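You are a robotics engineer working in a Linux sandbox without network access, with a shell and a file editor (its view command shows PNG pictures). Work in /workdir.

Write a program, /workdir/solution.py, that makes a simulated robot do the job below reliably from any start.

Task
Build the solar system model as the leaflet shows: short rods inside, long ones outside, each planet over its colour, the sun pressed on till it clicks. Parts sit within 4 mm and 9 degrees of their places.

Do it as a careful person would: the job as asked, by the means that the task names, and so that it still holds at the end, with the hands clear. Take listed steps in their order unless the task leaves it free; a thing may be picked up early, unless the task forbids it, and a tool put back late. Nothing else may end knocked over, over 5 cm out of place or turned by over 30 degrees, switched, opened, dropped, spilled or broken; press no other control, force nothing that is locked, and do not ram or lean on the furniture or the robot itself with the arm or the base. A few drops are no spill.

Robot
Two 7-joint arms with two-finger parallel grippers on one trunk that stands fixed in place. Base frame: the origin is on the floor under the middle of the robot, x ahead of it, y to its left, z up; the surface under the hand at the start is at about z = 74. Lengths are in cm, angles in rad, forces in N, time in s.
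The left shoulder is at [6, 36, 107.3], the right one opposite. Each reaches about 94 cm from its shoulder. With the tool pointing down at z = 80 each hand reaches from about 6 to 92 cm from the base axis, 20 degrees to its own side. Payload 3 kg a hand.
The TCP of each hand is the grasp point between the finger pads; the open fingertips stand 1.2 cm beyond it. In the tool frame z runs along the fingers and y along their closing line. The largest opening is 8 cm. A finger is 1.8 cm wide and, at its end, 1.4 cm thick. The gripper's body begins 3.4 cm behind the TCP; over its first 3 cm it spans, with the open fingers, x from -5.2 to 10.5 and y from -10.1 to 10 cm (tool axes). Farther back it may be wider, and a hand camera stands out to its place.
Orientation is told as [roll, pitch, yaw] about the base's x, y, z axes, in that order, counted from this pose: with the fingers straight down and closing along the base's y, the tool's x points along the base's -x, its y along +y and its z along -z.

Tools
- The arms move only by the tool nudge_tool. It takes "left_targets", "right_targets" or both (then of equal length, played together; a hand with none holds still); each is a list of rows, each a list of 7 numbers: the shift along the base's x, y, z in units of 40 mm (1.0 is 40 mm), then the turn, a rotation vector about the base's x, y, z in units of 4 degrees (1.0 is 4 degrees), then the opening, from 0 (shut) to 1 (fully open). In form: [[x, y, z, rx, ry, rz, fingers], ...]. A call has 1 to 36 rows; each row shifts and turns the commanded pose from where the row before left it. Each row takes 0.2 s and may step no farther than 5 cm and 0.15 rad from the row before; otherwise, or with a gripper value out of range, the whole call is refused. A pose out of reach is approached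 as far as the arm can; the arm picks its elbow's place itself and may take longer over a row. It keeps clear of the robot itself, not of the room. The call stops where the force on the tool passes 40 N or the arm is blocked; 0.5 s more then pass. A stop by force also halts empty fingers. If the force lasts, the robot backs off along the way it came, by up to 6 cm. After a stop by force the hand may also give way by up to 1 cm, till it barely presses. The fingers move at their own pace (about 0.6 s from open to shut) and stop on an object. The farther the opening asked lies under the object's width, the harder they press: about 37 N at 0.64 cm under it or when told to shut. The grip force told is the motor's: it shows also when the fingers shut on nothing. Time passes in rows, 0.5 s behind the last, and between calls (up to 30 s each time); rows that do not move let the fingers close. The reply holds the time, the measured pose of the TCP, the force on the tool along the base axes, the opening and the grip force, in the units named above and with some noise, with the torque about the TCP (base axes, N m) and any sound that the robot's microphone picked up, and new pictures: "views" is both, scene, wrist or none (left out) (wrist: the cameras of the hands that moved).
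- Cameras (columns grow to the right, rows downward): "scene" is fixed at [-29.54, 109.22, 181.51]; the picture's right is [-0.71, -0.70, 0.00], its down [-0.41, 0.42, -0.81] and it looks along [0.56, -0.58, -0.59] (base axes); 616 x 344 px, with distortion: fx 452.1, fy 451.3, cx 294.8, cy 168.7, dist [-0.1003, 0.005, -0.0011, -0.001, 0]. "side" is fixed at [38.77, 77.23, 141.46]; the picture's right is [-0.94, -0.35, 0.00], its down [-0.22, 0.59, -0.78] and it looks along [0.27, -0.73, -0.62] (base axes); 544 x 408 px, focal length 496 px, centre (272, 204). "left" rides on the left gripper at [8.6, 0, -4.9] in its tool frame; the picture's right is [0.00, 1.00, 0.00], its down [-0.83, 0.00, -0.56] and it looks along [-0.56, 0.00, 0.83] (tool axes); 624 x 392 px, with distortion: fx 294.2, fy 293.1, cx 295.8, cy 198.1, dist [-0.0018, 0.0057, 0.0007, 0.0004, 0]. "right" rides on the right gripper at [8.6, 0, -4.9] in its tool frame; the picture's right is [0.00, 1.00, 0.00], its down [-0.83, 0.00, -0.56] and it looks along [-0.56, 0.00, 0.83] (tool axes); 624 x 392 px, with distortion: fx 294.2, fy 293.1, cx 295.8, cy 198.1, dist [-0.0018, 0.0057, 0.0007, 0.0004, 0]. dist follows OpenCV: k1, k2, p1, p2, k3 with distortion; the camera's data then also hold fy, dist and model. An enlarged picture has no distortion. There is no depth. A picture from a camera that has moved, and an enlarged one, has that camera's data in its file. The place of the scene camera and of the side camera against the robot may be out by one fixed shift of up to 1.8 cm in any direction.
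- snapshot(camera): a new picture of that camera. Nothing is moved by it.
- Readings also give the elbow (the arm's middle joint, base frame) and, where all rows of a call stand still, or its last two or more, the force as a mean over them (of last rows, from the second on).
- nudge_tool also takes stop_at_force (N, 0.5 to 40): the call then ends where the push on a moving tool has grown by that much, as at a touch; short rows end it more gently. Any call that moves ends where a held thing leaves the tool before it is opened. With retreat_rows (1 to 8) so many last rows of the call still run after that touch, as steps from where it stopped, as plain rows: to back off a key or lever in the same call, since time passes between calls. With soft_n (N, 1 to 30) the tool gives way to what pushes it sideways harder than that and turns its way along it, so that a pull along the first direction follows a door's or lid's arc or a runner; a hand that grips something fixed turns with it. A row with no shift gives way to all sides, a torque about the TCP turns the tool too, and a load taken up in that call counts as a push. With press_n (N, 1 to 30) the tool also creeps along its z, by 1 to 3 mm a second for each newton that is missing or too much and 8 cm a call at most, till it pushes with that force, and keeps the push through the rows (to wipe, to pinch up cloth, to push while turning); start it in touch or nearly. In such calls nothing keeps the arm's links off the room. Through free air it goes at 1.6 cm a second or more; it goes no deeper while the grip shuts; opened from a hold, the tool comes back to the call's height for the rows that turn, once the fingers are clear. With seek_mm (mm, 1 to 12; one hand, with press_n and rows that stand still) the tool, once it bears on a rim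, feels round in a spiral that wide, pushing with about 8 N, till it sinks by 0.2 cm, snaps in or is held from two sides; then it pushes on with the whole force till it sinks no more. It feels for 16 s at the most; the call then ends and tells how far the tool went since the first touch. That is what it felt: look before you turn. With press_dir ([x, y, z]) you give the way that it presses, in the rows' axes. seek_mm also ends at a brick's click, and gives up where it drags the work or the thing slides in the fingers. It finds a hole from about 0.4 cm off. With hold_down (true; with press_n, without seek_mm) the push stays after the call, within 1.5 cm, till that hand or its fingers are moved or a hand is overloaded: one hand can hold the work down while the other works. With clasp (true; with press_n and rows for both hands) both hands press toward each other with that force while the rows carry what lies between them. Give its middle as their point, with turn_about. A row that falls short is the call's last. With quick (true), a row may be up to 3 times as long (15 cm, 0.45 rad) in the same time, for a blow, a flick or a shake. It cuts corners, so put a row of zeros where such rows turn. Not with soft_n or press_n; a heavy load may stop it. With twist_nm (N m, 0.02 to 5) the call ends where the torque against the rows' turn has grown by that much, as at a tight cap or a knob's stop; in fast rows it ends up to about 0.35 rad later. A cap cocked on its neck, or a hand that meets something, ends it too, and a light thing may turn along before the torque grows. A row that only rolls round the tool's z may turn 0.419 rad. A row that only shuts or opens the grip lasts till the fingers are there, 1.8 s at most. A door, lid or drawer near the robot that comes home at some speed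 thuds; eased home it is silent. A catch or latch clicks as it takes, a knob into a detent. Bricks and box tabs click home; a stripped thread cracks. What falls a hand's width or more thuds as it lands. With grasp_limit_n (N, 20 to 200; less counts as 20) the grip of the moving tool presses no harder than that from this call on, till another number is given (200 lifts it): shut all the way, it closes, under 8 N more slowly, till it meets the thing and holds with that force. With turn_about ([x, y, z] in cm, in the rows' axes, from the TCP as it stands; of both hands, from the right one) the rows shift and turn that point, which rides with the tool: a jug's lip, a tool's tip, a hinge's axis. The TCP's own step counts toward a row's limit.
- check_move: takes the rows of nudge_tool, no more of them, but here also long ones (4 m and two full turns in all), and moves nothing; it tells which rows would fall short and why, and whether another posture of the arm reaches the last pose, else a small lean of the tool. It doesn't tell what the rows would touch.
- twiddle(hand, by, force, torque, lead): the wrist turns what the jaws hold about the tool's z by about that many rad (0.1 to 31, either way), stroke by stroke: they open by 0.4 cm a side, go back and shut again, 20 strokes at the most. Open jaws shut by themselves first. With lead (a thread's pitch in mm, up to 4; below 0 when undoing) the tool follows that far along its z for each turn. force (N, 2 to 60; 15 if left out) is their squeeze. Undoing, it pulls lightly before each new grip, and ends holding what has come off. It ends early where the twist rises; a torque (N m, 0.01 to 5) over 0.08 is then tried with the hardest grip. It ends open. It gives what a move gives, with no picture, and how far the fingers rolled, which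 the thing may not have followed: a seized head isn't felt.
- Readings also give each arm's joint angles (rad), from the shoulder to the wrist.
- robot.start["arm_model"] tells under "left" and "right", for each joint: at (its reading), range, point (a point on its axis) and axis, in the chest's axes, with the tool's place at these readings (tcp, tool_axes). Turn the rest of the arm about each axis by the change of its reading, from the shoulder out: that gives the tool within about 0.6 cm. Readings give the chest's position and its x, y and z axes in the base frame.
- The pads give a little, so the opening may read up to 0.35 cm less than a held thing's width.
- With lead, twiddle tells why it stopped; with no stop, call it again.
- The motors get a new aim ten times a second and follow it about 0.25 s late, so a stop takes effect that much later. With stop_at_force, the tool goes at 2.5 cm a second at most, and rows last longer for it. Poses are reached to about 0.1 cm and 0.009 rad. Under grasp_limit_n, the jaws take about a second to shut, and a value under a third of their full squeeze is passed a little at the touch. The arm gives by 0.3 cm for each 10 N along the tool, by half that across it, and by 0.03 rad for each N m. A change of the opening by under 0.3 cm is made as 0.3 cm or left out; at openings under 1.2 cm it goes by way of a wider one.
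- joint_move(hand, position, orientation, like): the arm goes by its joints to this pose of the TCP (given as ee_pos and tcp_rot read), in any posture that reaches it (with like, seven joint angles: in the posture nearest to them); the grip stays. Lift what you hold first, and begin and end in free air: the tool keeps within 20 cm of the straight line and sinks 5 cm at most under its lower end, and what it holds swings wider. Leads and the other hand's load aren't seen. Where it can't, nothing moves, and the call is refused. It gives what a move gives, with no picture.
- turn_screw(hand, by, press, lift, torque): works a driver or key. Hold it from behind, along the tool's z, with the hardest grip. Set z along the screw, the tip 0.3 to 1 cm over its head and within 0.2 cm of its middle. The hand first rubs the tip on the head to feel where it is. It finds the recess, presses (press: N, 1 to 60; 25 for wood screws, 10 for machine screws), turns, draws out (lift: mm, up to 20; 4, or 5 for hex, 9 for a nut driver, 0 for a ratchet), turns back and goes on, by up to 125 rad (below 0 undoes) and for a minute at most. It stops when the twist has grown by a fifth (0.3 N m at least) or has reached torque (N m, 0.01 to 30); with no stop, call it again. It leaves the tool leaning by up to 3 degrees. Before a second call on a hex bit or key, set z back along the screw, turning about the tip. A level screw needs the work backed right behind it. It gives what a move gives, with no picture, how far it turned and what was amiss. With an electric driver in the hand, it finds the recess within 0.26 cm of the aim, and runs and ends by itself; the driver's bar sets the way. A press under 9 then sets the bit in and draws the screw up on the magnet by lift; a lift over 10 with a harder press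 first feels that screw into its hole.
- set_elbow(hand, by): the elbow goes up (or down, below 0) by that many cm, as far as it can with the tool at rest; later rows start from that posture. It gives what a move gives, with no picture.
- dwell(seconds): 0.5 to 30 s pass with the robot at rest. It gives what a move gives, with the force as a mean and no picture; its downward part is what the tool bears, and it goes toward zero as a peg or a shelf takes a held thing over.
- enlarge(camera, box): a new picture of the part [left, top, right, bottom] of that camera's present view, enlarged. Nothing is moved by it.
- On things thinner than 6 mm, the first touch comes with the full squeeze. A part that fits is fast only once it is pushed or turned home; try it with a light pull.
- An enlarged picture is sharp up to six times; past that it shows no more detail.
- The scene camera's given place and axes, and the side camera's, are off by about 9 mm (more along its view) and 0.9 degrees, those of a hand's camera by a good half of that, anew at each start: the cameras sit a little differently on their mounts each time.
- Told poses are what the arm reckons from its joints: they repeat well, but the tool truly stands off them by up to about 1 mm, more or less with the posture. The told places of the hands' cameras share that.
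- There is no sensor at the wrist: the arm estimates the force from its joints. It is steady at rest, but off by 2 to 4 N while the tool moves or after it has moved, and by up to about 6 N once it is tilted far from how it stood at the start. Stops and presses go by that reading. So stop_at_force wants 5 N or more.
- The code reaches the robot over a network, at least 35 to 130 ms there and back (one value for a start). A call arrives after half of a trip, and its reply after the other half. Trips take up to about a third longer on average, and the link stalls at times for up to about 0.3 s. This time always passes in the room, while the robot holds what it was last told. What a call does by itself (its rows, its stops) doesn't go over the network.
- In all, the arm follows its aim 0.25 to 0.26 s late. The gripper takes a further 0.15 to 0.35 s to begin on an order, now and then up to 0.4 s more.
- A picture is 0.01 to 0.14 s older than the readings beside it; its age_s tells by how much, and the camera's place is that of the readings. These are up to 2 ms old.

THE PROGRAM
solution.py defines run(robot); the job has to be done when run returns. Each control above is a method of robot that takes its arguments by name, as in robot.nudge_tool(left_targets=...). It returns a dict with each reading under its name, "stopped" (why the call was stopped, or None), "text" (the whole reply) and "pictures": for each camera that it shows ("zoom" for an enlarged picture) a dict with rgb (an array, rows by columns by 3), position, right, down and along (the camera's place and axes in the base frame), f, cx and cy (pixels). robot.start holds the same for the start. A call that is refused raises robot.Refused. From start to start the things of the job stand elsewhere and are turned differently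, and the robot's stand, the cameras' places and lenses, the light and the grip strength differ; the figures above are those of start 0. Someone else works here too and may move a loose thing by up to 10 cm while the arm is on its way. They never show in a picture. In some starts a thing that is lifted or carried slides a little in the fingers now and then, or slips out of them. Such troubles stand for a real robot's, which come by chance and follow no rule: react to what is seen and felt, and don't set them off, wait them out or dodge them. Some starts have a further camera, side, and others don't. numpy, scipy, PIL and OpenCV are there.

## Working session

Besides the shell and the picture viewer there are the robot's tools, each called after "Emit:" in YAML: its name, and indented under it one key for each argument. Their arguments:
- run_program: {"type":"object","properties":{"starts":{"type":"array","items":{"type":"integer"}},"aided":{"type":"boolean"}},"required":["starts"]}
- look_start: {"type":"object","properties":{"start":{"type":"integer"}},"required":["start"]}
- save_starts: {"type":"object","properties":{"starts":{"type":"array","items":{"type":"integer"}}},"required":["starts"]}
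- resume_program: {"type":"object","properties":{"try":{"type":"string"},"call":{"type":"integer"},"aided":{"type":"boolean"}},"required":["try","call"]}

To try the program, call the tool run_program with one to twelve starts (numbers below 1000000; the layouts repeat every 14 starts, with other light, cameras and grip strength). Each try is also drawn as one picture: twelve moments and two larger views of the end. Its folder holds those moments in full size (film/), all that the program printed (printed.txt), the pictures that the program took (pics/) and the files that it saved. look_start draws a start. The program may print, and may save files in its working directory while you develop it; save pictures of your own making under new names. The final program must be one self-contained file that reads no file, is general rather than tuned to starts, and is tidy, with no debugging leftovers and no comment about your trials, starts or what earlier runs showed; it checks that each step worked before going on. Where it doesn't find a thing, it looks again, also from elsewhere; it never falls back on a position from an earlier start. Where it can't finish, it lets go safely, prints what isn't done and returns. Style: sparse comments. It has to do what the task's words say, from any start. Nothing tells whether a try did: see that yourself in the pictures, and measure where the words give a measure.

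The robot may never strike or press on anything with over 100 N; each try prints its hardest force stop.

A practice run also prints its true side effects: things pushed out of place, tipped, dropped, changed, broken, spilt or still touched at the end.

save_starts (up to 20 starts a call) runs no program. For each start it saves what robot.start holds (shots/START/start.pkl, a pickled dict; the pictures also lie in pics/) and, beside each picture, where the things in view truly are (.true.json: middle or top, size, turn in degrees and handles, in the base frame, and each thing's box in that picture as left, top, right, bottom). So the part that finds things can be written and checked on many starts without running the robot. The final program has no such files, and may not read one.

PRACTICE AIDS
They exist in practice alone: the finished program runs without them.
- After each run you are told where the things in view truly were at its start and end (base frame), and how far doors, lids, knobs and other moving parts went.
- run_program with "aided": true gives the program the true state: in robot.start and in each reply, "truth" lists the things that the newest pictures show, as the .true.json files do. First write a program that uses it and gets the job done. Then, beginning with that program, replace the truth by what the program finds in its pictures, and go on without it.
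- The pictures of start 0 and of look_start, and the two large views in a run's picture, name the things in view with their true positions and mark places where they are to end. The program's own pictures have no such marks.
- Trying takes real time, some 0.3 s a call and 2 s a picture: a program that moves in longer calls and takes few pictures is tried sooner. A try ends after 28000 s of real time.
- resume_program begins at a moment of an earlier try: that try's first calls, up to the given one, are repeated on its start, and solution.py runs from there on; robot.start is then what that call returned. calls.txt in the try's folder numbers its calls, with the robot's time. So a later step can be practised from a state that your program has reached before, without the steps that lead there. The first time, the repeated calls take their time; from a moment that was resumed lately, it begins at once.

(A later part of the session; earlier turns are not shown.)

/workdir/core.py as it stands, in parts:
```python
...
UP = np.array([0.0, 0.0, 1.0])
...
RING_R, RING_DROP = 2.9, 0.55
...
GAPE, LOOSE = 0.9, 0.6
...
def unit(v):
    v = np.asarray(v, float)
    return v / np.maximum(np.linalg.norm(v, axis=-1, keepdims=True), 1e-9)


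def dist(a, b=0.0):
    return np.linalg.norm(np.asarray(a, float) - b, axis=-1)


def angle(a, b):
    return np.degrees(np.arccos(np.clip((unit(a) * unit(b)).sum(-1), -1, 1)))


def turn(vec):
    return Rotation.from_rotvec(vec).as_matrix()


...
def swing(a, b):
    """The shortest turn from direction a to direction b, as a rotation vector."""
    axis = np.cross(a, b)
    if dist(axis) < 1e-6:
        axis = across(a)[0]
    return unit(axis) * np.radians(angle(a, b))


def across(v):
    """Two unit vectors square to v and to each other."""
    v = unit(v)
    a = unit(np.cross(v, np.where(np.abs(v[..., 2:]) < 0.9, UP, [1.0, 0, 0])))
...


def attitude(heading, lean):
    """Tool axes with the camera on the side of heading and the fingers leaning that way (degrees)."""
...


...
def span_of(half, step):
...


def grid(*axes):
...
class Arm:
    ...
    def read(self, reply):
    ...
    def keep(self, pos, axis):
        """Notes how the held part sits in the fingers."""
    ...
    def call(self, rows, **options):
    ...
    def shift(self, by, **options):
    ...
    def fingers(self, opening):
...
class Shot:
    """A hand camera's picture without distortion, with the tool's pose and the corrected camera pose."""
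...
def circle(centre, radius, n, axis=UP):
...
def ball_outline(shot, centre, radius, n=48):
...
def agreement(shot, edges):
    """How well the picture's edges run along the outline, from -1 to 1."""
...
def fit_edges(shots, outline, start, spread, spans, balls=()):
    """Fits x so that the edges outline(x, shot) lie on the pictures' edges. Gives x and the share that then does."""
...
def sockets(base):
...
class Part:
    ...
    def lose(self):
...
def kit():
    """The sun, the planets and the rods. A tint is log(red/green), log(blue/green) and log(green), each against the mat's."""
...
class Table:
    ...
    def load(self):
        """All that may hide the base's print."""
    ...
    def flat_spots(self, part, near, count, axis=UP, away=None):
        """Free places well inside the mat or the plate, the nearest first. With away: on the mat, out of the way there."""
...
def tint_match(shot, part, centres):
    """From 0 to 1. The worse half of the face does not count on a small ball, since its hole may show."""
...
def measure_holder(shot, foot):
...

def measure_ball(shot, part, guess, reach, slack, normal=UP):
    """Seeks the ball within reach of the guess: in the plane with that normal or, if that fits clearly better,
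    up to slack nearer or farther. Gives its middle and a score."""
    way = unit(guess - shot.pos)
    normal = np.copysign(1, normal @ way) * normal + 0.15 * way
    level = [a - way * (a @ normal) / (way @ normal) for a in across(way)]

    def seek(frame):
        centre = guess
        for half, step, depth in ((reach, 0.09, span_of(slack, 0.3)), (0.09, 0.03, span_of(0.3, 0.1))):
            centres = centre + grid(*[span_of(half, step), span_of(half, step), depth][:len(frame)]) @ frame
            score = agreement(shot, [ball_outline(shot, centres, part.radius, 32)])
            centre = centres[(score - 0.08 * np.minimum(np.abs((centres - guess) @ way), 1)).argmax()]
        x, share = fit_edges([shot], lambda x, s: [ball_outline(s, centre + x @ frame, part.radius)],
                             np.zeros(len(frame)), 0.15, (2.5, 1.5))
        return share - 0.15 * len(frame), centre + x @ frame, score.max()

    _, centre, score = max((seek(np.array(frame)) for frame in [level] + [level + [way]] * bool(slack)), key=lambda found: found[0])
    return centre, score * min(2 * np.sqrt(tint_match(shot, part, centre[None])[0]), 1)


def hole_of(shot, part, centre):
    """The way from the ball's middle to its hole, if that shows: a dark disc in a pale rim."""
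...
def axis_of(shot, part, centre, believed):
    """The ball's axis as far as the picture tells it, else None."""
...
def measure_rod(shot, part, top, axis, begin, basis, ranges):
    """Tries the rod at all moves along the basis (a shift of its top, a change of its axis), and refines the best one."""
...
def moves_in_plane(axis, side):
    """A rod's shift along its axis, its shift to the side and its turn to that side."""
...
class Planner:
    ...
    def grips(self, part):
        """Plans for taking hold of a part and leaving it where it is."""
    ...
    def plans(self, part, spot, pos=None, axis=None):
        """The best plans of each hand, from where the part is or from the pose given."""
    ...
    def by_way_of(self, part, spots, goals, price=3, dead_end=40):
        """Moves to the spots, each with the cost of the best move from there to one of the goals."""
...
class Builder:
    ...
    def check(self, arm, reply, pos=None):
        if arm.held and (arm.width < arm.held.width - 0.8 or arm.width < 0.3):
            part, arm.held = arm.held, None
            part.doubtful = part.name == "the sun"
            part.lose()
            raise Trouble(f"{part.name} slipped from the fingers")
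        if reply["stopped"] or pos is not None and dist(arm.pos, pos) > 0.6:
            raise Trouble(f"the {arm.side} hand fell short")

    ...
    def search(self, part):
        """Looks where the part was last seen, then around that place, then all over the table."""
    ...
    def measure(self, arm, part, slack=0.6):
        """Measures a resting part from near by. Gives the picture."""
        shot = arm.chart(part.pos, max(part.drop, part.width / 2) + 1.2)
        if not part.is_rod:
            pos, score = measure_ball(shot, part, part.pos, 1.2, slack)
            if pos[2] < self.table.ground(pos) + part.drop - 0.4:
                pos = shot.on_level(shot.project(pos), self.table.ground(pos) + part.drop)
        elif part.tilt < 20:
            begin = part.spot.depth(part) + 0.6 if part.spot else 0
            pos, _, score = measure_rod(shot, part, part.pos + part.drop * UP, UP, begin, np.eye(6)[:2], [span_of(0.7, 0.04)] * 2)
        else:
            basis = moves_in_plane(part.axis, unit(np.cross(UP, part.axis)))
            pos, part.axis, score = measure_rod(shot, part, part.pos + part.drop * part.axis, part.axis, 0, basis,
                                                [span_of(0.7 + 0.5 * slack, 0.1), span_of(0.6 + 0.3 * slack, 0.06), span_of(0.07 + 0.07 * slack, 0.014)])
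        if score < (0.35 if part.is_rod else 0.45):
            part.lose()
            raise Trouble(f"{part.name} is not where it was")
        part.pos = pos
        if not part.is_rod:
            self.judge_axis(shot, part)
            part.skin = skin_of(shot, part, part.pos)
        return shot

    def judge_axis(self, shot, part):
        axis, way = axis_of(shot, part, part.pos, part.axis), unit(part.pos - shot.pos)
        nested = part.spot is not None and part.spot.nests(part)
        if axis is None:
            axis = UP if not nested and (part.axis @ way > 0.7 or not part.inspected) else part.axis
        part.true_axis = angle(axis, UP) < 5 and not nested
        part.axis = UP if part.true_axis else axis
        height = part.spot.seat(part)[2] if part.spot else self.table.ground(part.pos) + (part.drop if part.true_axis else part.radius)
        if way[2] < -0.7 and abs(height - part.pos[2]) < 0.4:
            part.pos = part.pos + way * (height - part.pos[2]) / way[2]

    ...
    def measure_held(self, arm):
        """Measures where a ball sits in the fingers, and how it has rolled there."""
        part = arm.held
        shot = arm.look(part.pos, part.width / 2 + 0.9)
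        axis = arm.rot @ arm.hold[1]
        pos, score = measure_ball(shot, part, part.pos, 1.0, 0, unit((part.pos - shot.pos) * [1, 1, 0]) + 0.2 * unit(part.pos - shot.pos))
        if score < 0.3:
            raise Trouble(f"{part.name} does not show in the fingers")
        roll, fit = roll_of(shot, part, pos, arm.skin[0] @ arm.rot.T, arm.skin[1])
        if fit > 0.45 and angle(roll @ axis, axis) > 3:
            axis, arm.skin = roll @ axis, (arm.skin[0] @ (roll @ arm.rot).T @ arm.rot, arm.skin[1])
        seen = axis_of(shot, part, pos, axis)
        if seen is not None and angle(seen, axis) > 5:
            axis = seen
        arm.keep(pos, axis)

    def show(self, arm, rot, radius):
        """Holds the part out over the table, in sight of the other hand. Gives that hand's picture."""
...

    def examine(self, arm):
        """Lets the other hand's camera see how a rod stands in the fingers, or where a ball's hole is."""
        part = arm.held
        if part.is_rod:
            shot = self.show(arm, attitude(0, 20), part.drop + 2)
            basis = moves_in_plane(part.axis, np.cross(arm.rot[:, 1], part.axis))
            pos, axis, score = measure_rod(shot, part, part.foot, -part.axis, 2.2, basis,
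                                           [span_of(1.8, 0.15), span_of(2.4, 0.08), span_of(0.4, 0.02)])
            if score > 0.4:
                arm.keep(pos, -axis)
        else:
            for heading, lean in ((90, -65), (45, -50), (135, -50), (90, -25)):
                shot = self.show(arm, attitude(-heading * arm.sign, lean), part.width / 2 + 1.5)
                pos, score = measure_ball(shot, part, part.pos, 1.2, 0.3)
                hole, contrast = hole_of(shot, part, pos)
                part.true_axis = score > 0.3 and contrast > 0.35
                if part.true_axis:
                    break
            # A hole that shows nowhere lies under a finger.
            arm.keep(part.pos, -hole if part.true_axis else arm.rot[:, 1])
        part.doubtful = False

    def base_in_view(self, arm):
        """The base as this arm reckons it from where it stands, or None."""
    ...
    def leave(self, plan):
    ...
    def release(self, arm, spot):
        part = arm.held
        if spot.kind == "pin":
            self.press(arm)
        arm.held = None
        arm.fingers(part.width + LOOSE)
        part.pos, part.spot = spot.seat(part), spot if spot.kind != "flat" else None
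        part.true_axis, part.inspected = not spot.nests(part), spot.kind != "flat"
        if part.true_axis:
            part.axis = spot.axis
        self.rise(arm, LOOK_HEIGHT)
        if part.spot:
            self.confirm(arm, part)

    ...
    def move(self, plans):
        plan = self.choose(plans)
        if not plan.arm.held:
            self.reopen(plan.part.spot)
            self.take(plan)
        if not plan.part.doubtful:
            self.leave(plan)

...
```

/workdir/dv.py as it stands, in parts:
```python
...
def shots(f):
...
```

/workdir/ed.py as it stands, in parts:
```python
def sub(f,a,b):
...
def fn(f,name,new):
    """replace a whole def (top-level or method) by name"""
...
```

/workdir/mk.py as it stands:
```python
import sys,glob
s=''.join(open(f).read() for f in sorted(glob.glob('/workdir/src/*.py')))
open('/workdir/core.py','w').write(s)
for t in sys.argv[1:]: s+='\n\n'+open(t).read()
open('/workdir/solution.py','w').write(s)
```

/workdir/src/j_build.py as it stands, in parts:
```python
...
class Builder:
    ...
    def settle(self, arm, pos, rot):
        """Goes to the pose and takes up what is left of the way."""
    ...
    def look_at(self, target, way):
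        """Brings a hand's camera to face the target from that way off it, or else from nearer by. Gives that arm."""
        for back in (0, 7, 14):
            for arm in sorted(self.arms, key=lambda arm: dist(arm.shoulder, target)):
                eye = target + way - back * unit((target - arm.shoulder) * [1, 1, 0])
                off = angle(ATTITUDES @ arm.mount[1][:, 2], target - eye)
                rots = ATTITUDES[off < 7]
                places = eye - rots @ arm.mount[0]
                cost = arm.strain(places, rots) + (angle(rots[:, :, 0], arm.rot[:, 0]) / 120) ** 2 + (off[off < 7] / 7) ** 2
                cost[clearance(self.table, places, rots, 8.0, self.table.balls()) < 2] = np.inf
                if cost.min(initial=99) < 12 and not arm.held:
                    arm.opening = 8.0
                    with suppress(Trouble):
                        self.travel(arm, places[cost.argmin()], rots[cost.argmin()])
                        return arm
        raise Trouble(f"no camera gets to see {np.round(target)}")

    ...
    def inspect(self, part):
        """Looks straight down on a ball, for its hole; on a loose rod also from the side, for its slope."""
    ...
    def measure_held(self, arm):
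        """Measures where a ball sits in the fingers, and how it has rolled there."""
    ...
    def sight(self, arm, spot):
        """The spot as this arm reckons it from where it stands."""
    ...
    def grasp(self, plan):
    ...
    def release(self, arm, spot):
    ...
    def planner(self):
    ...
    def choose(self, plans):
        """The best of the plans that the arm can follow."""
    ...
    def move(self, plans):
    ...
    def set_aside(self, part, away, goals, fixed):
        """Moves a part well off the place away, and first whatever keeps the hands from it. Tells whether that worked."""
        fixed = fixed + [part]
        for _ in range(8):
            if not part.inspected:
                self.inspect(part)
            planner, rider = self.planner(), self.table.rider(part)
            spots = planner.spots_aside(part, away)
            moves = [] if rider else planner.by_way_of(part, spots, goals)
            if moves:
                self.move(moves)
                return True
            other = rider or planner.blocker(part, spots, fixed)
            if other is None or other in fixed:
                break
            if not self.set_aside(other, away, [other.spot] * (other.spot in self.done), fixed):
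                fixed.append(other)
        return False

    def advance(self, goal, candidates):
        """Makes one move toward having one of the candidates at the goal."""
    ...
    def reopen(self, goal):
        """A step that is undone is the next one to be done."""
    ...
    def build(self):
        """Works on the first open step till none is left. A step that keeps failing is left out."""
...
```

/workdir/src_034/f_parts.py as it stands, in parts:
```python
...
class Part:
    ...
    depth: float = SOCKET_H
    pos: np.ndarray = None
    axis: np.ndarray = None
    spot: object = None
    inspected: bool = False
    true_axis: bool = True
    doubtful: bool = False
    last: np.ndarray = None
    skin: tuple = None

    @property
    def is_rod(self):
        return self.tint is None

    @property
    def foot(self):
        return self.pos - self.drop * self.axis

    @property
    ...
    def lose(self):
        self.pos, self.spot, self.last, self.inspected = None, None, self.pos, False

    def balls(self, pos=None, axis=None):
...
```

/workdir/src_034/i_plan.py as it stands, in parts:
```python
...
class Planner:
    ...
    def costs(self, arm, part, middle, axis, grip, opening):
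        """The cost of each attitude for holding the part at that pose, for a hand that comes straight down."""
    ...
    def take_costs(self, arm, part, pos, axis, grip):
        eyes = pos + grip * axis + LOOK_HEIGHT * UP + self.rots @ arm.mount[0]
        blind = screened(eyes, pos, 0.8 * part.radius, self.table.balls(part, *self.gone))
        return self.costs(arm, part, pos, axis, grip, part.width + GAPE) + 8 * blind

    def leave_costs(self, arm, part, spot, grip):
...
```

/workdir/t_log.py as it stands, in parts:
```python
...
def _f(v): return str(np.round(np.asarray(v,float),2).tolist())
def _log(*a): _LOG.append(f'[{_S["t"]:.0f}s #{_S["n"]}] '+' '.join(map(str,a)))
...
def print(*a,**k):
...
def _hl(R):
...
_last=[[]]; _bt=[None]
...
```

View /tmp/m.png

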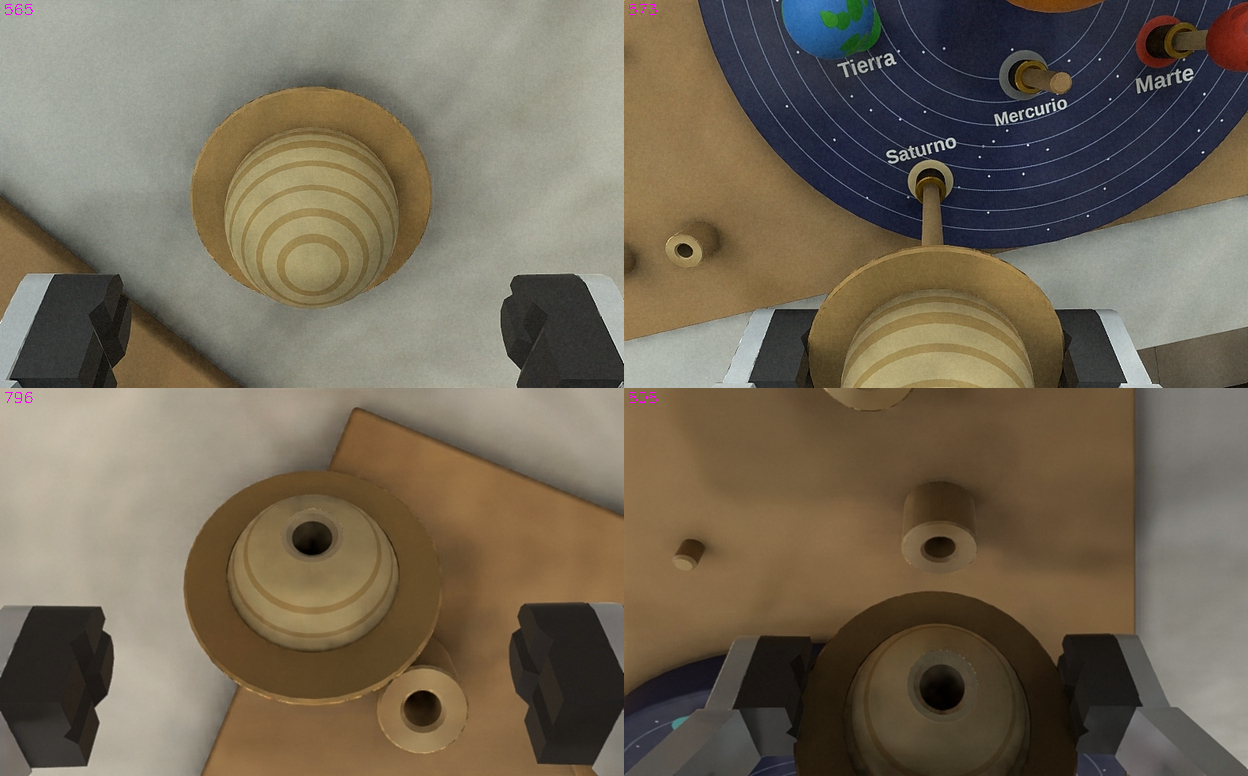

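```bash
cd /workdir; cat > /tmp/e.py <<'E'
from ed import *
H='h_close.py'
fn(H,'measure_ball','''def measure_ball(shot, part, guess, reach, slack, normal=UP, axis=None):
    """Seeks the ball within reach of the guess: in the plane with that normal or, if that fits clearly better,
    up to slack nearer or farther. Gives its middle and a score. Saturn's ring counts where its axis is given."""
    way = unit(guess - shot.pos)
    normal = np.copysign(1, normal @ way) * normal + 0.15 * way
    level = [a - way * (a @ normal) / (way @ normal) for a in across(way)]

    def outline(centres, n):
        ringed = part.name == "Saturn" and axis is not None
        return [ball_outline(shot, centres, part.radius, n)] + ([circle(centres - RING_DROP * axis, RING_R, n, axis)] if ringed else [])

    def seek(frame):
        centre = guess
        for half, step, depth in ((reach, 0.09, span_of(slack, 0.3)), (0.09, 0.03, span_of(0.3, 0.1))):
            centres = centre + grid(*[span_of(half, step), span_of(half, step), depth][:len(frame)]) @ frame
            score = agreement(shot, outline(centres, 32))
            centre = centres[(score - 0.08 * np.minimum(np.abs((centres - guess) @ way), 1)).argmax()]
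        x, share = fit_edges([shot], lambda x, _: outline(centre + x @ frame, 48), np.zeros(len(frame)), 0.15, (2.5, 1.5))
        return share - 0.15 * len(frame), centre + x @ frame, score.max()

    _, centre, score = max((seek(np.array(frame)) for frame in [level] + [level + [way]] * bool(slack)), key=lambda found: found[0])
    return centre, score * min(2 * np.sqrt(tint_match(shot, part, centre[None])[0]), 1)
''')
E
python3 -c "exec(open('/tmp/e.py').read())"; python3 mk.py t_log.py
cat > h_tmp.py <<'E'
import dv,core,re,glob,sys
from core import *
np.set_printoptions(precision=2,suppress=True)
R=[]; part=kit()[6]
for run in sorted(glob.glob('runs/03[36]_start*')):
    L=open(run+'/log.txt').read().split('\n'); want={}; hold=None
    for i,l in enumerate(L):
        m=re.search(r'(took \S+|  held|examine) (\[.*?\]) (\[.*?\])',l)
        if m: hold=(np.array(eval(m[2])),unit(eval(m[3])))
        m=re.search(r'#(\d+)\]   TRUTH Saturn held (\[.*?\]) tilt (\d+) believed (\d+)',l)
        if m and 'roll_of' in L[i+2]: want[int(m[1])]=(hold,np.array(eval(m[2])),m[3],m[4])
    if not want: continue
    for side,d in dv.load(run+'/shots.pkl'):
        if d['n'] in want:
            s=core.Shot.__new__(core.Shot); s.__dict__.update(d); s.rgb=cv2.imdecode(s.rgb,1).astype('f4'); s.soft=cv2.GaussianBlur(s.rgb,(0,0),.8*s.grain)
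            hold,dd,t,b=want[d['n']]; g=s.tool[0]+s.tool[1]@hold[0]; ax=s.tool[1]@hold[1]
            nrm=unit((g-s.pos)*[1,1,0])+.2*unit(g-s.pos)
            a,sa=measure_ball(s,part,g,1.0,0,nrm); c,sc=measure_ball(s,part,g,1.0,0,nrm,ax)
            f=lambda p:(lambda x:x is not None and round(float(angle(x,UP))))(axis_of(s,part,p,ax))
            print(run[5:],d['n'],'tilt',t,b,'truth',dd,'| old',a-g,round(sa,2),f(a),'| new',c-g,round(sc,2),f(c))
E
python3 h_tmp.py
```

```text
033_start41 635 tilt 1 0 truth [-0.    0.01 -0.01] | old [-0.08  0.02  0.48] 0.46 9 | new [-0.03  0.01  0.16] 0.49 3
033_start41 658 tilt 1 0 truth [-0.05  0.12  0.12] | old [ 0.01  0.05 -0.13] 0.5 3 | new [0.04 0.06 0.06] 0.52 0
033_start42 412 tilt 1 0 truth [-0.04 -0.01  0.16] | old [-0.04  0.    0.15] 0.88 2 | new [-0.04  0.01  0.18] 0.85 2
033_start43 418 tilt 2 0 truth [-0.09 -0.02  0.09] | old [-0.08 -0.    0.31] 0.75 4 | new [-0.08  0.    0.32] 0.73 5
033_start44 438 tilt 1 0 truth [ 0.07 -0.07  0.18] | old [-0.01 -0.01  0.02] 0.79 0 | new [ 0.   -0.01 -0.04] 0.8 1
033_start45 490 tilt 1 0 truth [ 0.05 -0.03  0.05] | old [ 0.01 -0.01 -0.07] 0.65 1 | new [ 0.01 -0.   -0.05] 0.66 2
033_start45 493 tilt 4 0 truth [-0.01 -0.03 -0.  ] | old [-0.  0.  0.] 0.62 1 | new [-0.01 -0.    0.04] 0.63 1
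033_start47 608 tilt 91 89 truth [-0.11  0.17 -0.07] | old [-0.02 -0.02 -0.03] 0.51 92 | new [-0.    0.12  0.31] 0.41 91
033_start47 617 tilt 92 92 truth [-0.15  0.14  0.11] | old [-0.01  0.    0.01] 0.77 93 | new [-0.01  0.    0.03] 0.67 94
033_start47 626 tilt 95 92 truth [-0.16  0.15  0.05] | old [-0.03  0.    0.05] 0.72 96 | new [-0.03  0.    0.05] 0.62 96
033_start47 637 tilt 99 97 truth [-0.17  0.14  0.06] | old [-0.02  0.    0.05] 0.61 99 | new [-0.    0.    0.01] 0.51 99
033_start47 646 tilt 103 99 truth [-0.13  0.12  0.11] | old [-0.02  0.    0.04] 0.61 103 | new [-0.02  0.    0.05] 0.47 103
033_start48 479 tilt 1 0 truth [ 0.06 -0.12  0.1 ] | old [-0.01 -0.    0.05] 0.77 2 | new [-0.   -0.    0.01] 0.81 1
033_start50 435 tilt 1 0 truth [0.03 0.03 0.02] | old [-0.03 -0.01  0.11] 0.78 3 | new [-0.04  0.02  0.18] 0.78 5
036_start63 594 tilt 0 0 truth [ 0.02 -0.09  0.06] | old [0.   0.02 0.01] 0.83 1 | new [-0.    0.02  0.02] 0.84 1
036_start64 808 tilt 94 116 truth [0.13 0.38 0.55] | old [-0.6   0.19  0.19] 0.45 111 | new [0.1  0.1  1.03] 0.3 82
036_start64 811 tilt 94 110 truth [0.64 0.16 0.43] | old [ 0.63 -0.07  0.57] 0.56 92 | new [ 0.63 -0.07  0.57] 0.37 92
036_start64 814 tilt 94 94 truth [ 0.08  0.28 -0.12] | old [-0.02  0.01  0.03] 0.66 92 | new [-0.04  0.02  0.11] 0.57 90
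036_start64 825 tilt 114 114 truth [-0.15  0.13 -0.27] | old [-0.19 -0.05  0.01] 0.57 115 | new [-0.02  0.03  0.19] 0.47 110
036_start64 848 tilt 18 18 truth [0.01 0.05 0.03] | old [-0.   -0.01  0.04] 0.34 False | new [-0.   -0.01  0.04] 0.29 False
036_start64 873 tilt 0 0 truth [ 0.   -0.01  0.08] | old [ 0.01  0.01 -0.04] 0.85 2 | new [ 0.02 -0.04 -0.  ] 0.82 1
036_start65 433 tilt 1 0 truth [-0.12  0.03  0.11] | old [-0.   -0.02 -0.01] 0.68 2 | new [ 0.02 -0.04  0.09] 0.62 5
036_start66 573 tilt 1 0 truth [ 0.13 -0.02  0.11] | old [-0.07  0.05  0.43] 0.54 12 | new [-0.01  0.    0.04] 0.59 2
036_start67 572 tilt 1 0 truth [-0.02 -0.03  0.07] | old [-0.02 -0.    0.1 ] 0.77 2 | new [-0.03 -0.    0.1 ] 0.75 2
036_start68 1017 tilt 1 0 truth [-0.03  0.08  0.11] | old [-0.01  0.01  0.08] 0.71 3 | new [-0.02  0.02  0.13] 0.67 5
036_start68 1020 tilt 3 0 truth [ 0.01  0.06 -0.05] | old [-0.    0.    0.01] 0.72 4 | new [-0.01  0.    0.03] 0.68 4
036_start69 436 tilt 1 0 truth [-0.19  0.27 -0.04] | old [0.05 0.13 0.33] 0.61 7 | new [0.12 0.19 0.41] 0.48 11
036_start69 460 tilt 1 0 truth [-0.08 -0.05  0.12] | old [-0.    0.02  0.07] 0.91 1 | new [-0.    0.02  0.06] 0.85 1
036_start70 925 tilt 1 0 truth [-0.02  0.02  0.07] | old [-0.    0.03  0.06] 0.85 2 | new [0.   0.03 0.05] 0.78 2
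036_start71 547 tilt 0 0 truth [-0.04  0.09  0.1 ] | old [-0.01  0.02  0.07] 0.8 3 | new [-0.01  0.03  0.08] 0.83 3
036_start72 434 tilt 1 0 truth [0.07 0.01 0.11] | old [-0.01  0.    0.03] 0.82 2 | new [-0.01  0.    0.05] 0.79 2
036_start73 521 tilt 0 0 truth [-0.08 -0.01  0.16] | old [-0.02  0.02  0.1 ] 0.95 1 | new [-0.02  0.02  0.1 ] 0.88 1
036_start74 847 tilt 1 0 truth [-0.03  0.07  0.15] | old [-0.02 -0.01  0.05] 0.85 1 | new [-0.02 -0.01  0.05] 0.84 1
```

```bash
cd /workdir; f(){ awk -F'[#\\]]' -v a=$2 -v b=$3 '$2>=a && $2<=b' runs/036_start$1/log.txt | grep -v "fit_base\|axis_of None" | cut -c1-135; }; f 69 419 470;  python3 dv.py 036_start69 427,428,429,430,436 2 1
```

```text
[752s #423]     measure_ball Saturn [0.02, 0.09, 0.0] 0.98
[752s #423]     axis_of 28.7 vs 28.7
[752s #424] PLAN Saturn [60.67, -51.34, 75.95] tilt 29 right flat None [66.95, 3.08, 74.55] -172/0 -60/30 early 0.00 cost 24.0
[766s #427]     measure_ball Saturn [0.08, -0.05, -0.08] 0.94
[766s #427]     axis_of 29.8 vs 1.1
[775s #432]   took 5.43 [0.25, 0.01, -0.19] [0.49, 0.02, -0.87]
[784s #436]   TRUTH Saturn held [-0.19, 0.27, -0.04] tilt 1 believed 0
[784s #436]     measure_ball Saturn [0.05, 0.12, 0.33] 0.58
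[784s #436]     roll_of 5.6 0.79
[784s #436]     axis_of 6.8 vs 3.4
[784s #436]   held [0.34, -0.09, -0.52] [0.52, 0.09, -0.85]
[784s #436]   sight [0.0, 0.0, 0.0]
[787s #438]     call right [66.85, 3.04, 76.28] [0.4, -0.9, 2.3] 5.43 
[788s #439]   TRUTH Saturn [66.7, 3.1, 76.5] [-0.26, 0.03, -0.49] tilt 0 believed 3
[803s #445]     measure_ball Saturn [-0.3, 0.11, -0.48] 0.95
[803s #445]     axis_of 0.9 vs 0.9
[810s #448] PLAN Saturn [66.66, 3.19, 76.35] tilt 0 right rod 5 [69.91, -4.36, 85.35] -60/25 -30/25 early 0.15 cost 3.4
[816s #451]     measure_ball Saturn [0.03, -0.04, -0.0] 0.81
[816s #451]     axis_of 0.4 vs 0.4
[826s #457]   took 5.46 [0.22, 0.0, -0.13] [0.43, 0.0, -0.9]
[830s #460]   TRUTH Saturn held [-0.08, -0.05, 0.12] tilt 1 believed 0
[830s #460]     measure_ball Saturn [-0.0, 0.03, 0.06] 0.92
[830s #460]     roll_of 2.1 0.88
[830s #460]     axis_of 1.2 vs 1.0
[830s #460]   held [0.24, -0.02, -0.2] [0.43, 0.0, -0.9]
[830s #461]   sight [0.03, 0.03, -0.03]
[838s #465]     call right [69.83, -4.3, 85.02] [0.4, 0.2, 1.9] 5.46 
[841s #468]     measure_ball Saturn [0.03, 0.01, -0.0] 0.88
[841s #468]     axis_of 0.2 vs 0.2
[841s #468]   seated Saturn [0.03, 0.01, 0.0] 0 true [0.03, 0.03]
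```

View /tmp/m.png

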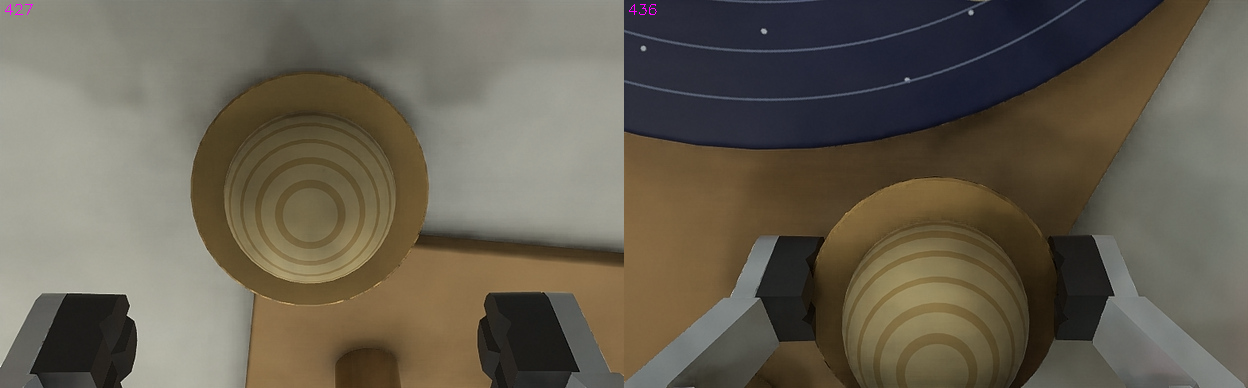

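```bash
cd /workdir; cat > /tmp/e.py <<'E'
from ed import *
sub(J,'''        pos, score = measure_ball(shot, part, part.pos, 1.0, 0, unit((part.pos - shot.pos) * [1, 1, 0]) + 0.2 * unit(part.pos - shot.pos))
''','''        way = unit(part.pos - shot.pos)
        pos, score = measure_ball(shot, part, part.pos, 1.0, 0, unit(way * [1, 1, 0]) + 0.2 * way, axis if part.tilt < 20 else None)
''')
sub(J,'''np.eye(6)[:2], [span_of(0.7, 0.04)] * 2)
''','''np.eye(6)[:2], [span_of(0.7, 0.04)] * 2)
            if 0.35 < score < 0.65 and part.spot in self.table.holders:
                # Seen end-on, a rod's top hardly shows against its holder.
                foot, fit = measure_holder(shot, part.foot)
                if fit > 0.4 and dist(foot[:2], pos[:2]) > 0.15:
                    pos = foot + part.drop * UP
''')
sub(J,'''            part.doubtful = part.name == "the sun"
''','')
sub(J,'''        if axis is None:
            axis = UP if''','''        part.doubtful &= axis is None
        if axis is None:
            axis = UP if''')
sub('f_parts.py','''        self.pos, self.spot, self.last, self.inspected = None, None, self.pos, False
''','''        self.pos, self.spot, self.last, self.inspected, self.doubtful = None, None, self.pos, False, not self.is_rod
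''')
sub('f_parts.py','''    skin: tuple = None
''','''    skin: tuple = None
    pinched: np.ndarray = None
''')
fn(J,'examine','''    def examine(self, arm):
        """Lets the other hand's camera see how a rod stands in the fingers, or where a ball's hole is."""
        part = arm.held
        if part.is_rod:
            shot = self.show(arm, attitude(0, 20), part.drop + 2)
            basis = moves_in_plane(part.axis, np.cross(arm.rot[:, 1], part.axis))
            pos, axis, score = measure_rod(shot, part, part.foot, -part.axis, 2.2, basis,
                                           [span_of(1.8, 0.15), span_of(2.4, 0.08), span_of(0.4, 0.02)])
            if score > 0.4:
                arm.keep(pos, -axis)
            part.doubtful = False
            return
        for heading, lean in ((-90, -65), (-90, 0), (90, 40)):
            shot = self.show(arm, attitude(heading * arm.sign, lean), part.width / 2 + 1.5)
            pos, score = measure_ball(shot, part, part.pos, 1.2, 0.3)
            hole, contrast = hole_of(shot, part, pos)
            part.true_axis = score > 0.3 and contrast > 0.35
            if part.true_axis:
                arm.keep(part.pos, -hole)
                break
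        # A hole that shows nowhere lies under a finger: the ball is set down and taken crosswise.
        part.doubtful = not part.true_axis
''')
sub(J,'''        if not plan.part.doubtful:
            self.leave(plan)''','''        if not (plan.part.doubtful and plan.spot.depth(plan.part)):
            self.leave(plan)''')
sub(J,'''        arm.held = None
        arm.fingers(part.width + LOOSE)
''','''        arm.held, part.pinched = None, arm.rot[:, 1]
        arm.fingers(part.width + LOOSE)
''')
sub('i_plan.py','''        return self.costs(arm, part, pos, axis, grip, part.width + GAPE) + 8 * blind
''','''        crosswise = 25 * (self.rots[:, :, 1] @ part.pinched) ** 2 if part.doubtful and part.pinched is not None else 0
        return self.costs(arm, part, pos, axis, grip, part.width + GAPE) + 8 * blind + crosswise
''')
E
python3 -c "exec(open('/tmp/e.py').read())"; grep -n "doubtful" src/*.py; cat ed.py
```

```text
src/f_parts.py:18:    doubtful: bool = False
src/f_parts.py:53:        self.pos, self.spot, self.last, self.inspected, self.doubtful = None, None, self.pos, False, not self.is_rod
src/i_plan.py:99:        crosswise = 25 * (self.rots[:, :, 1] @ part.pinched) ** 2 if part.doubtful and part.pinched is not None else 0
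src/j_build.py:276:        part.doubtful &= axis is None
src/j_build.py:348:            part.doubtful = False
src/j_build.py:359:        part.doubtful = not part.true_axis
src/j_build.py:499:                part.doubtful = depth > 0
src/j_build.py:577:        if not (plan.part.doubtful and plan.spot.depth(plan.part)):
src/j_build.py:603:                if arm.held.doubtful:
def sub(f,a,b):
    p='/workdir/src/'+f if not f.startswith('t_') else '/workdir/'+f
    s=open(p).read(); assert s.count(a)==1,(f,a,s.count(a)); open(p,'w').write(s.replace(a,b))
def fn(f,name,new):
    """replace a whole def (top-level or method) by name"""
    import re
    p='/workdir/src/'+f; L=open(p).read().split('\n')
    i=[k for k,l in enumerate(L) if re.match(rf'\s*def {name}\(',l)]; assert len(i)==1,(name,i); i=i[0]
    ind=len(L[i])-len(L[i].lstrip()); j=i+1
    while j<len(L) and (not L[j].strip() or len(L[j])-len(L[j].lstrip())>ind): j+=1
    while not L[j-1].strip(): j-=1
    open(p,'w').write('\n'.join(L[:i]+(new.strip('\n').split('\n') if new else [])+L[j+(0 if new else 1):]))
J='j_build.py'
```

```bash
cd /workdir; cat > /tmp/e.py <<'E'
from ed import *
sub(J,'''        if not (plan.part.doubtful and plan.spot.depth(plan.part)):
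            self.leave(plan)''','''            if plan.part.doubtful:
                return
        self.leave(plan)''')
sub(J,'''            if not self.set_aside(other, away, [other.spot] * (other.spot in self.done), fixed):
                fixed.append(other)
''','''            if not self.set_aside(other, away, [other.spot] * (other.spot in self.done), fixed):
                fixed.append(other)
            elif other.doubtful:
                return True
''')
sub(J,'''        for heading, lean in ((-90, -65), (-90, 0), (90, 40)):
''','''        with suppress(Trouble):
            self.measure_held(arm)
        for heading, lean in ((-90, -65), (-90, 0), (90, 40)):
''')
sub(J,'''                arm.keep(part.pos, -hole)
''','''                arm.keep(part.pos, -hole if angle(-hole, part.axis) > 8 else part.axis)
''')
E
python3 -c "exec(open('/tmp/e.py').read())"
cat > t_jup.py <<'E'
_X={'on':False,'two':False}
_call=Arm.call
def _c(self,rows,**o):
    r=_call(self,rows,**o)
    if _X['on']:
        T=_last[0]; b=_bt[0]; j=next((t for t in T if t['name'].startswith('striped')),None)
        if j and b:
            f=sockets(np.r_[b['centre'],np.radians(b['yaw']+90)])[4]
            rod=[t for t in T if t['name'].startswith('long') and dist(t['centre'][:2],f[:2])<1]
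            fresh=any(t['name'].startswith('striped') for t in r.get('truth',[]))
            _log('      X',_X.get('tag'),'J',_f(np.array(j['centre'])-[f[0],f[1],85.9]),j['tilt'],'' if fresh else 'old','rod',rod and (_f(np.array(rod[0]['centre'])-[f[0],f[1],80.9]),rod[0]['tilt']),'b',b['centre'][:2],b['yaw'],'p',_f(self.pos),_hl(self.rot),'F',_f(self.force),'w',self.width,r['stopped'] and 'STOP')
    return r
Arm.call=_c
_rel=Builder.release
def _r(self,arm,spot):
    if _X['two']:
        _X['tag']='half'; part,arm.held=arm.held,None; arm.fingers(arm.width+0.32); arm.held=part
    _X['tag']='open'; _rel(self,arm,spot)
Builder.release=_r
def _off():
    j=next(t for t in _last[0] if t['name'].startswith('striped')); b=_bt[0]
    return np.array(j['centre'][:2])-sockets(np.r_[b['centre'],np.radians(b['yaw']+90)])[4][:2]
def _work(B):
    T=B.table; r=np.random.default_rng(int(abs(T.base[:3]).sum()*1e6)%2**31)
    for k in r.permutation(5):
        part=T.parts[k]; B.inspect(part)
        if part.tilt>5: continue
        moves=[]
        for a in r.uniform(0,6.3,6):
            t=np.radians(r.uniform(68,88)); part.axis=np.array([np.cos(a)*np.sin(t),np.sin(a)*np.sin(t),np.cos(t)]); part.true_axis=False
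            moves=B.planner().by_way_of(part,T.flat_spots(part,np.r_[T.base[0]-12,r.uniform(-25,25),0],4),[])
            if moves: break
        if moves: break
        part.axis,part.true_axis=UP,True
    with suppress(Trouble): B.move(moves)
    _log('HARNESS tilted',part.name)
    if not any(a.held for a in B.arms) and part.pos is not None: part.lose()
    B.steps=[(T.pin,[part])] if k==0 else [(T.sockets[k-1],T.parts[9:13]),(T.rods[k-1],[part])]
    J=T.parts[5]; B.steps+=[(T.sockets[4],T.parts[13:17]),(T.rods[4],[J])]
    B.build()
    if J.spot is not T.rods[4]: return
    _X['on']=True
    for n in range(12):
        try:
            if J.spot is not T.rods[4] or any(a.held for a in B.arms):
                _X['two']=False; B.reopen(T.rods[4]); B.build()
                if J.spot is not T.rods[4]: return
            spot=J.spot
            if n>=9:
                _X['tag']='place'; _X['two']=two=bool(r.integers(2)); early=r.choice([0.15,-0.08])
                B.move([replace(p,early=early) for p in B.planner().plans(J,spot)])
                _X['tag']='dwell'; a=min(B.arms,key=lambda a:dist(a.pos,J.pos)); a.call([[0]*6+[a.opening/8]]*12)
                _log('PLACE early',early,'two',two,'->',_f(_off())); B.done.append(spot); continue
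            if dist(_off())<.38:
                _X['tag']='fgrasp'; _X['two']=False
                plan=B.choose(B.planner().grips(J)); B.grasp(plan); arm=plan.arm; foot=np.r_[spot.top[:2]+arm.offset[:2],T.base[2]]
                a=r.uniform(0,6.3); R=turn(swing(np.r_[_off(),9.4],[.47*np.cos(a),.47*np.sin(a),9.4]))
                _X['tag']='flop'; B.settle(arm,foot+R@(arm.pos-foot),R@arm.rot); B.release(arm,spot)
            o=_off()
            if dist(o)<.35: _log('NOFLOP',_f(o)); continue
            amount,rot,sink,two=r.choice([.047,.047,.06]),r.random()<.7,r.choice([0,.15]),bool(r.integers(2))
            _X['tag']='grasp'; plan=B.choose(B.planner().grips(J)); B.grasp(plan); arm=plan.arm
            foot=np.r_[B.sight(arm,spot).top[:2],T.base[2]]; m=(J.pos-foot)[:2]
            R=turn(unit(swing(J.pos-foot,UP))*amount); _X['tag']='turn'
            if rot: B.settle(arm,foot+R@(arm.pos-foot),R@arm.rot)
            else: B.settle(arm,arm.pos+foot+R@(J.pos-foot)-J.pos,arm.rot)
            mid=_off(); _X['tag']='sink'
            if sink: arm.shift(-sink*UP,free=False)
            _X['two']=two; att=_hl(arm.rot); B.release(arm,spot)
            _X['tag']='dwell'; arm.call([[0]*6+[arm.opening/8]]*12)
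            _log('TRIAL',arm.side,att,'amount',amount,'rot',rot,'sink',sink,'two',two,'from',_f(o),'meas',_f(m),'held',_f(mid),'->',_f(_off()))
        except Trouble as t: _log('PRINT trial',t)
Builder.work=_work
E
python3 mk.py t_log.py t_jup.py; python3 -c "import solution"; sed -n '/def move(self, plans)/,/def advance/p' src/j_build.py
```

```text
    def move(self, plans):
        plan = self.choose(plans)
        if not plan.arm.held:
            self.reopen(plan.part.spot)
            self.take(plan)
            if plan.part.doubtful:
                return
        self.leave(plan)

    def set_aside(self, part, away, goals, fixed):
        """Moves a part well off the place away, and first whatever keeps the hands from it. Tells whether that worked."""
        fixed = fixed + [part]
        for _ in range(8):
            if not part.inspected:
                self.inspect(part)
            planner, rider = self.planner(), self.table.rider(part)
            spots = planner.spots_aside(part, away)
            moves = [] if rider else planner.by_way_of(part, spots, goals)
            if moves:
                self.move(moves)
                return True
            other = rider or planner.blocker(part, spots, fixed)
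            if other is None or other in fixed:
                break
            if not self.set_aside(other, away, [other.spot] * (other.spot in self.done), fixed):
                fixed.append(other)
            elif other.doubtful:
                return True
        return False

    def advance(self, goal, candidates):
```

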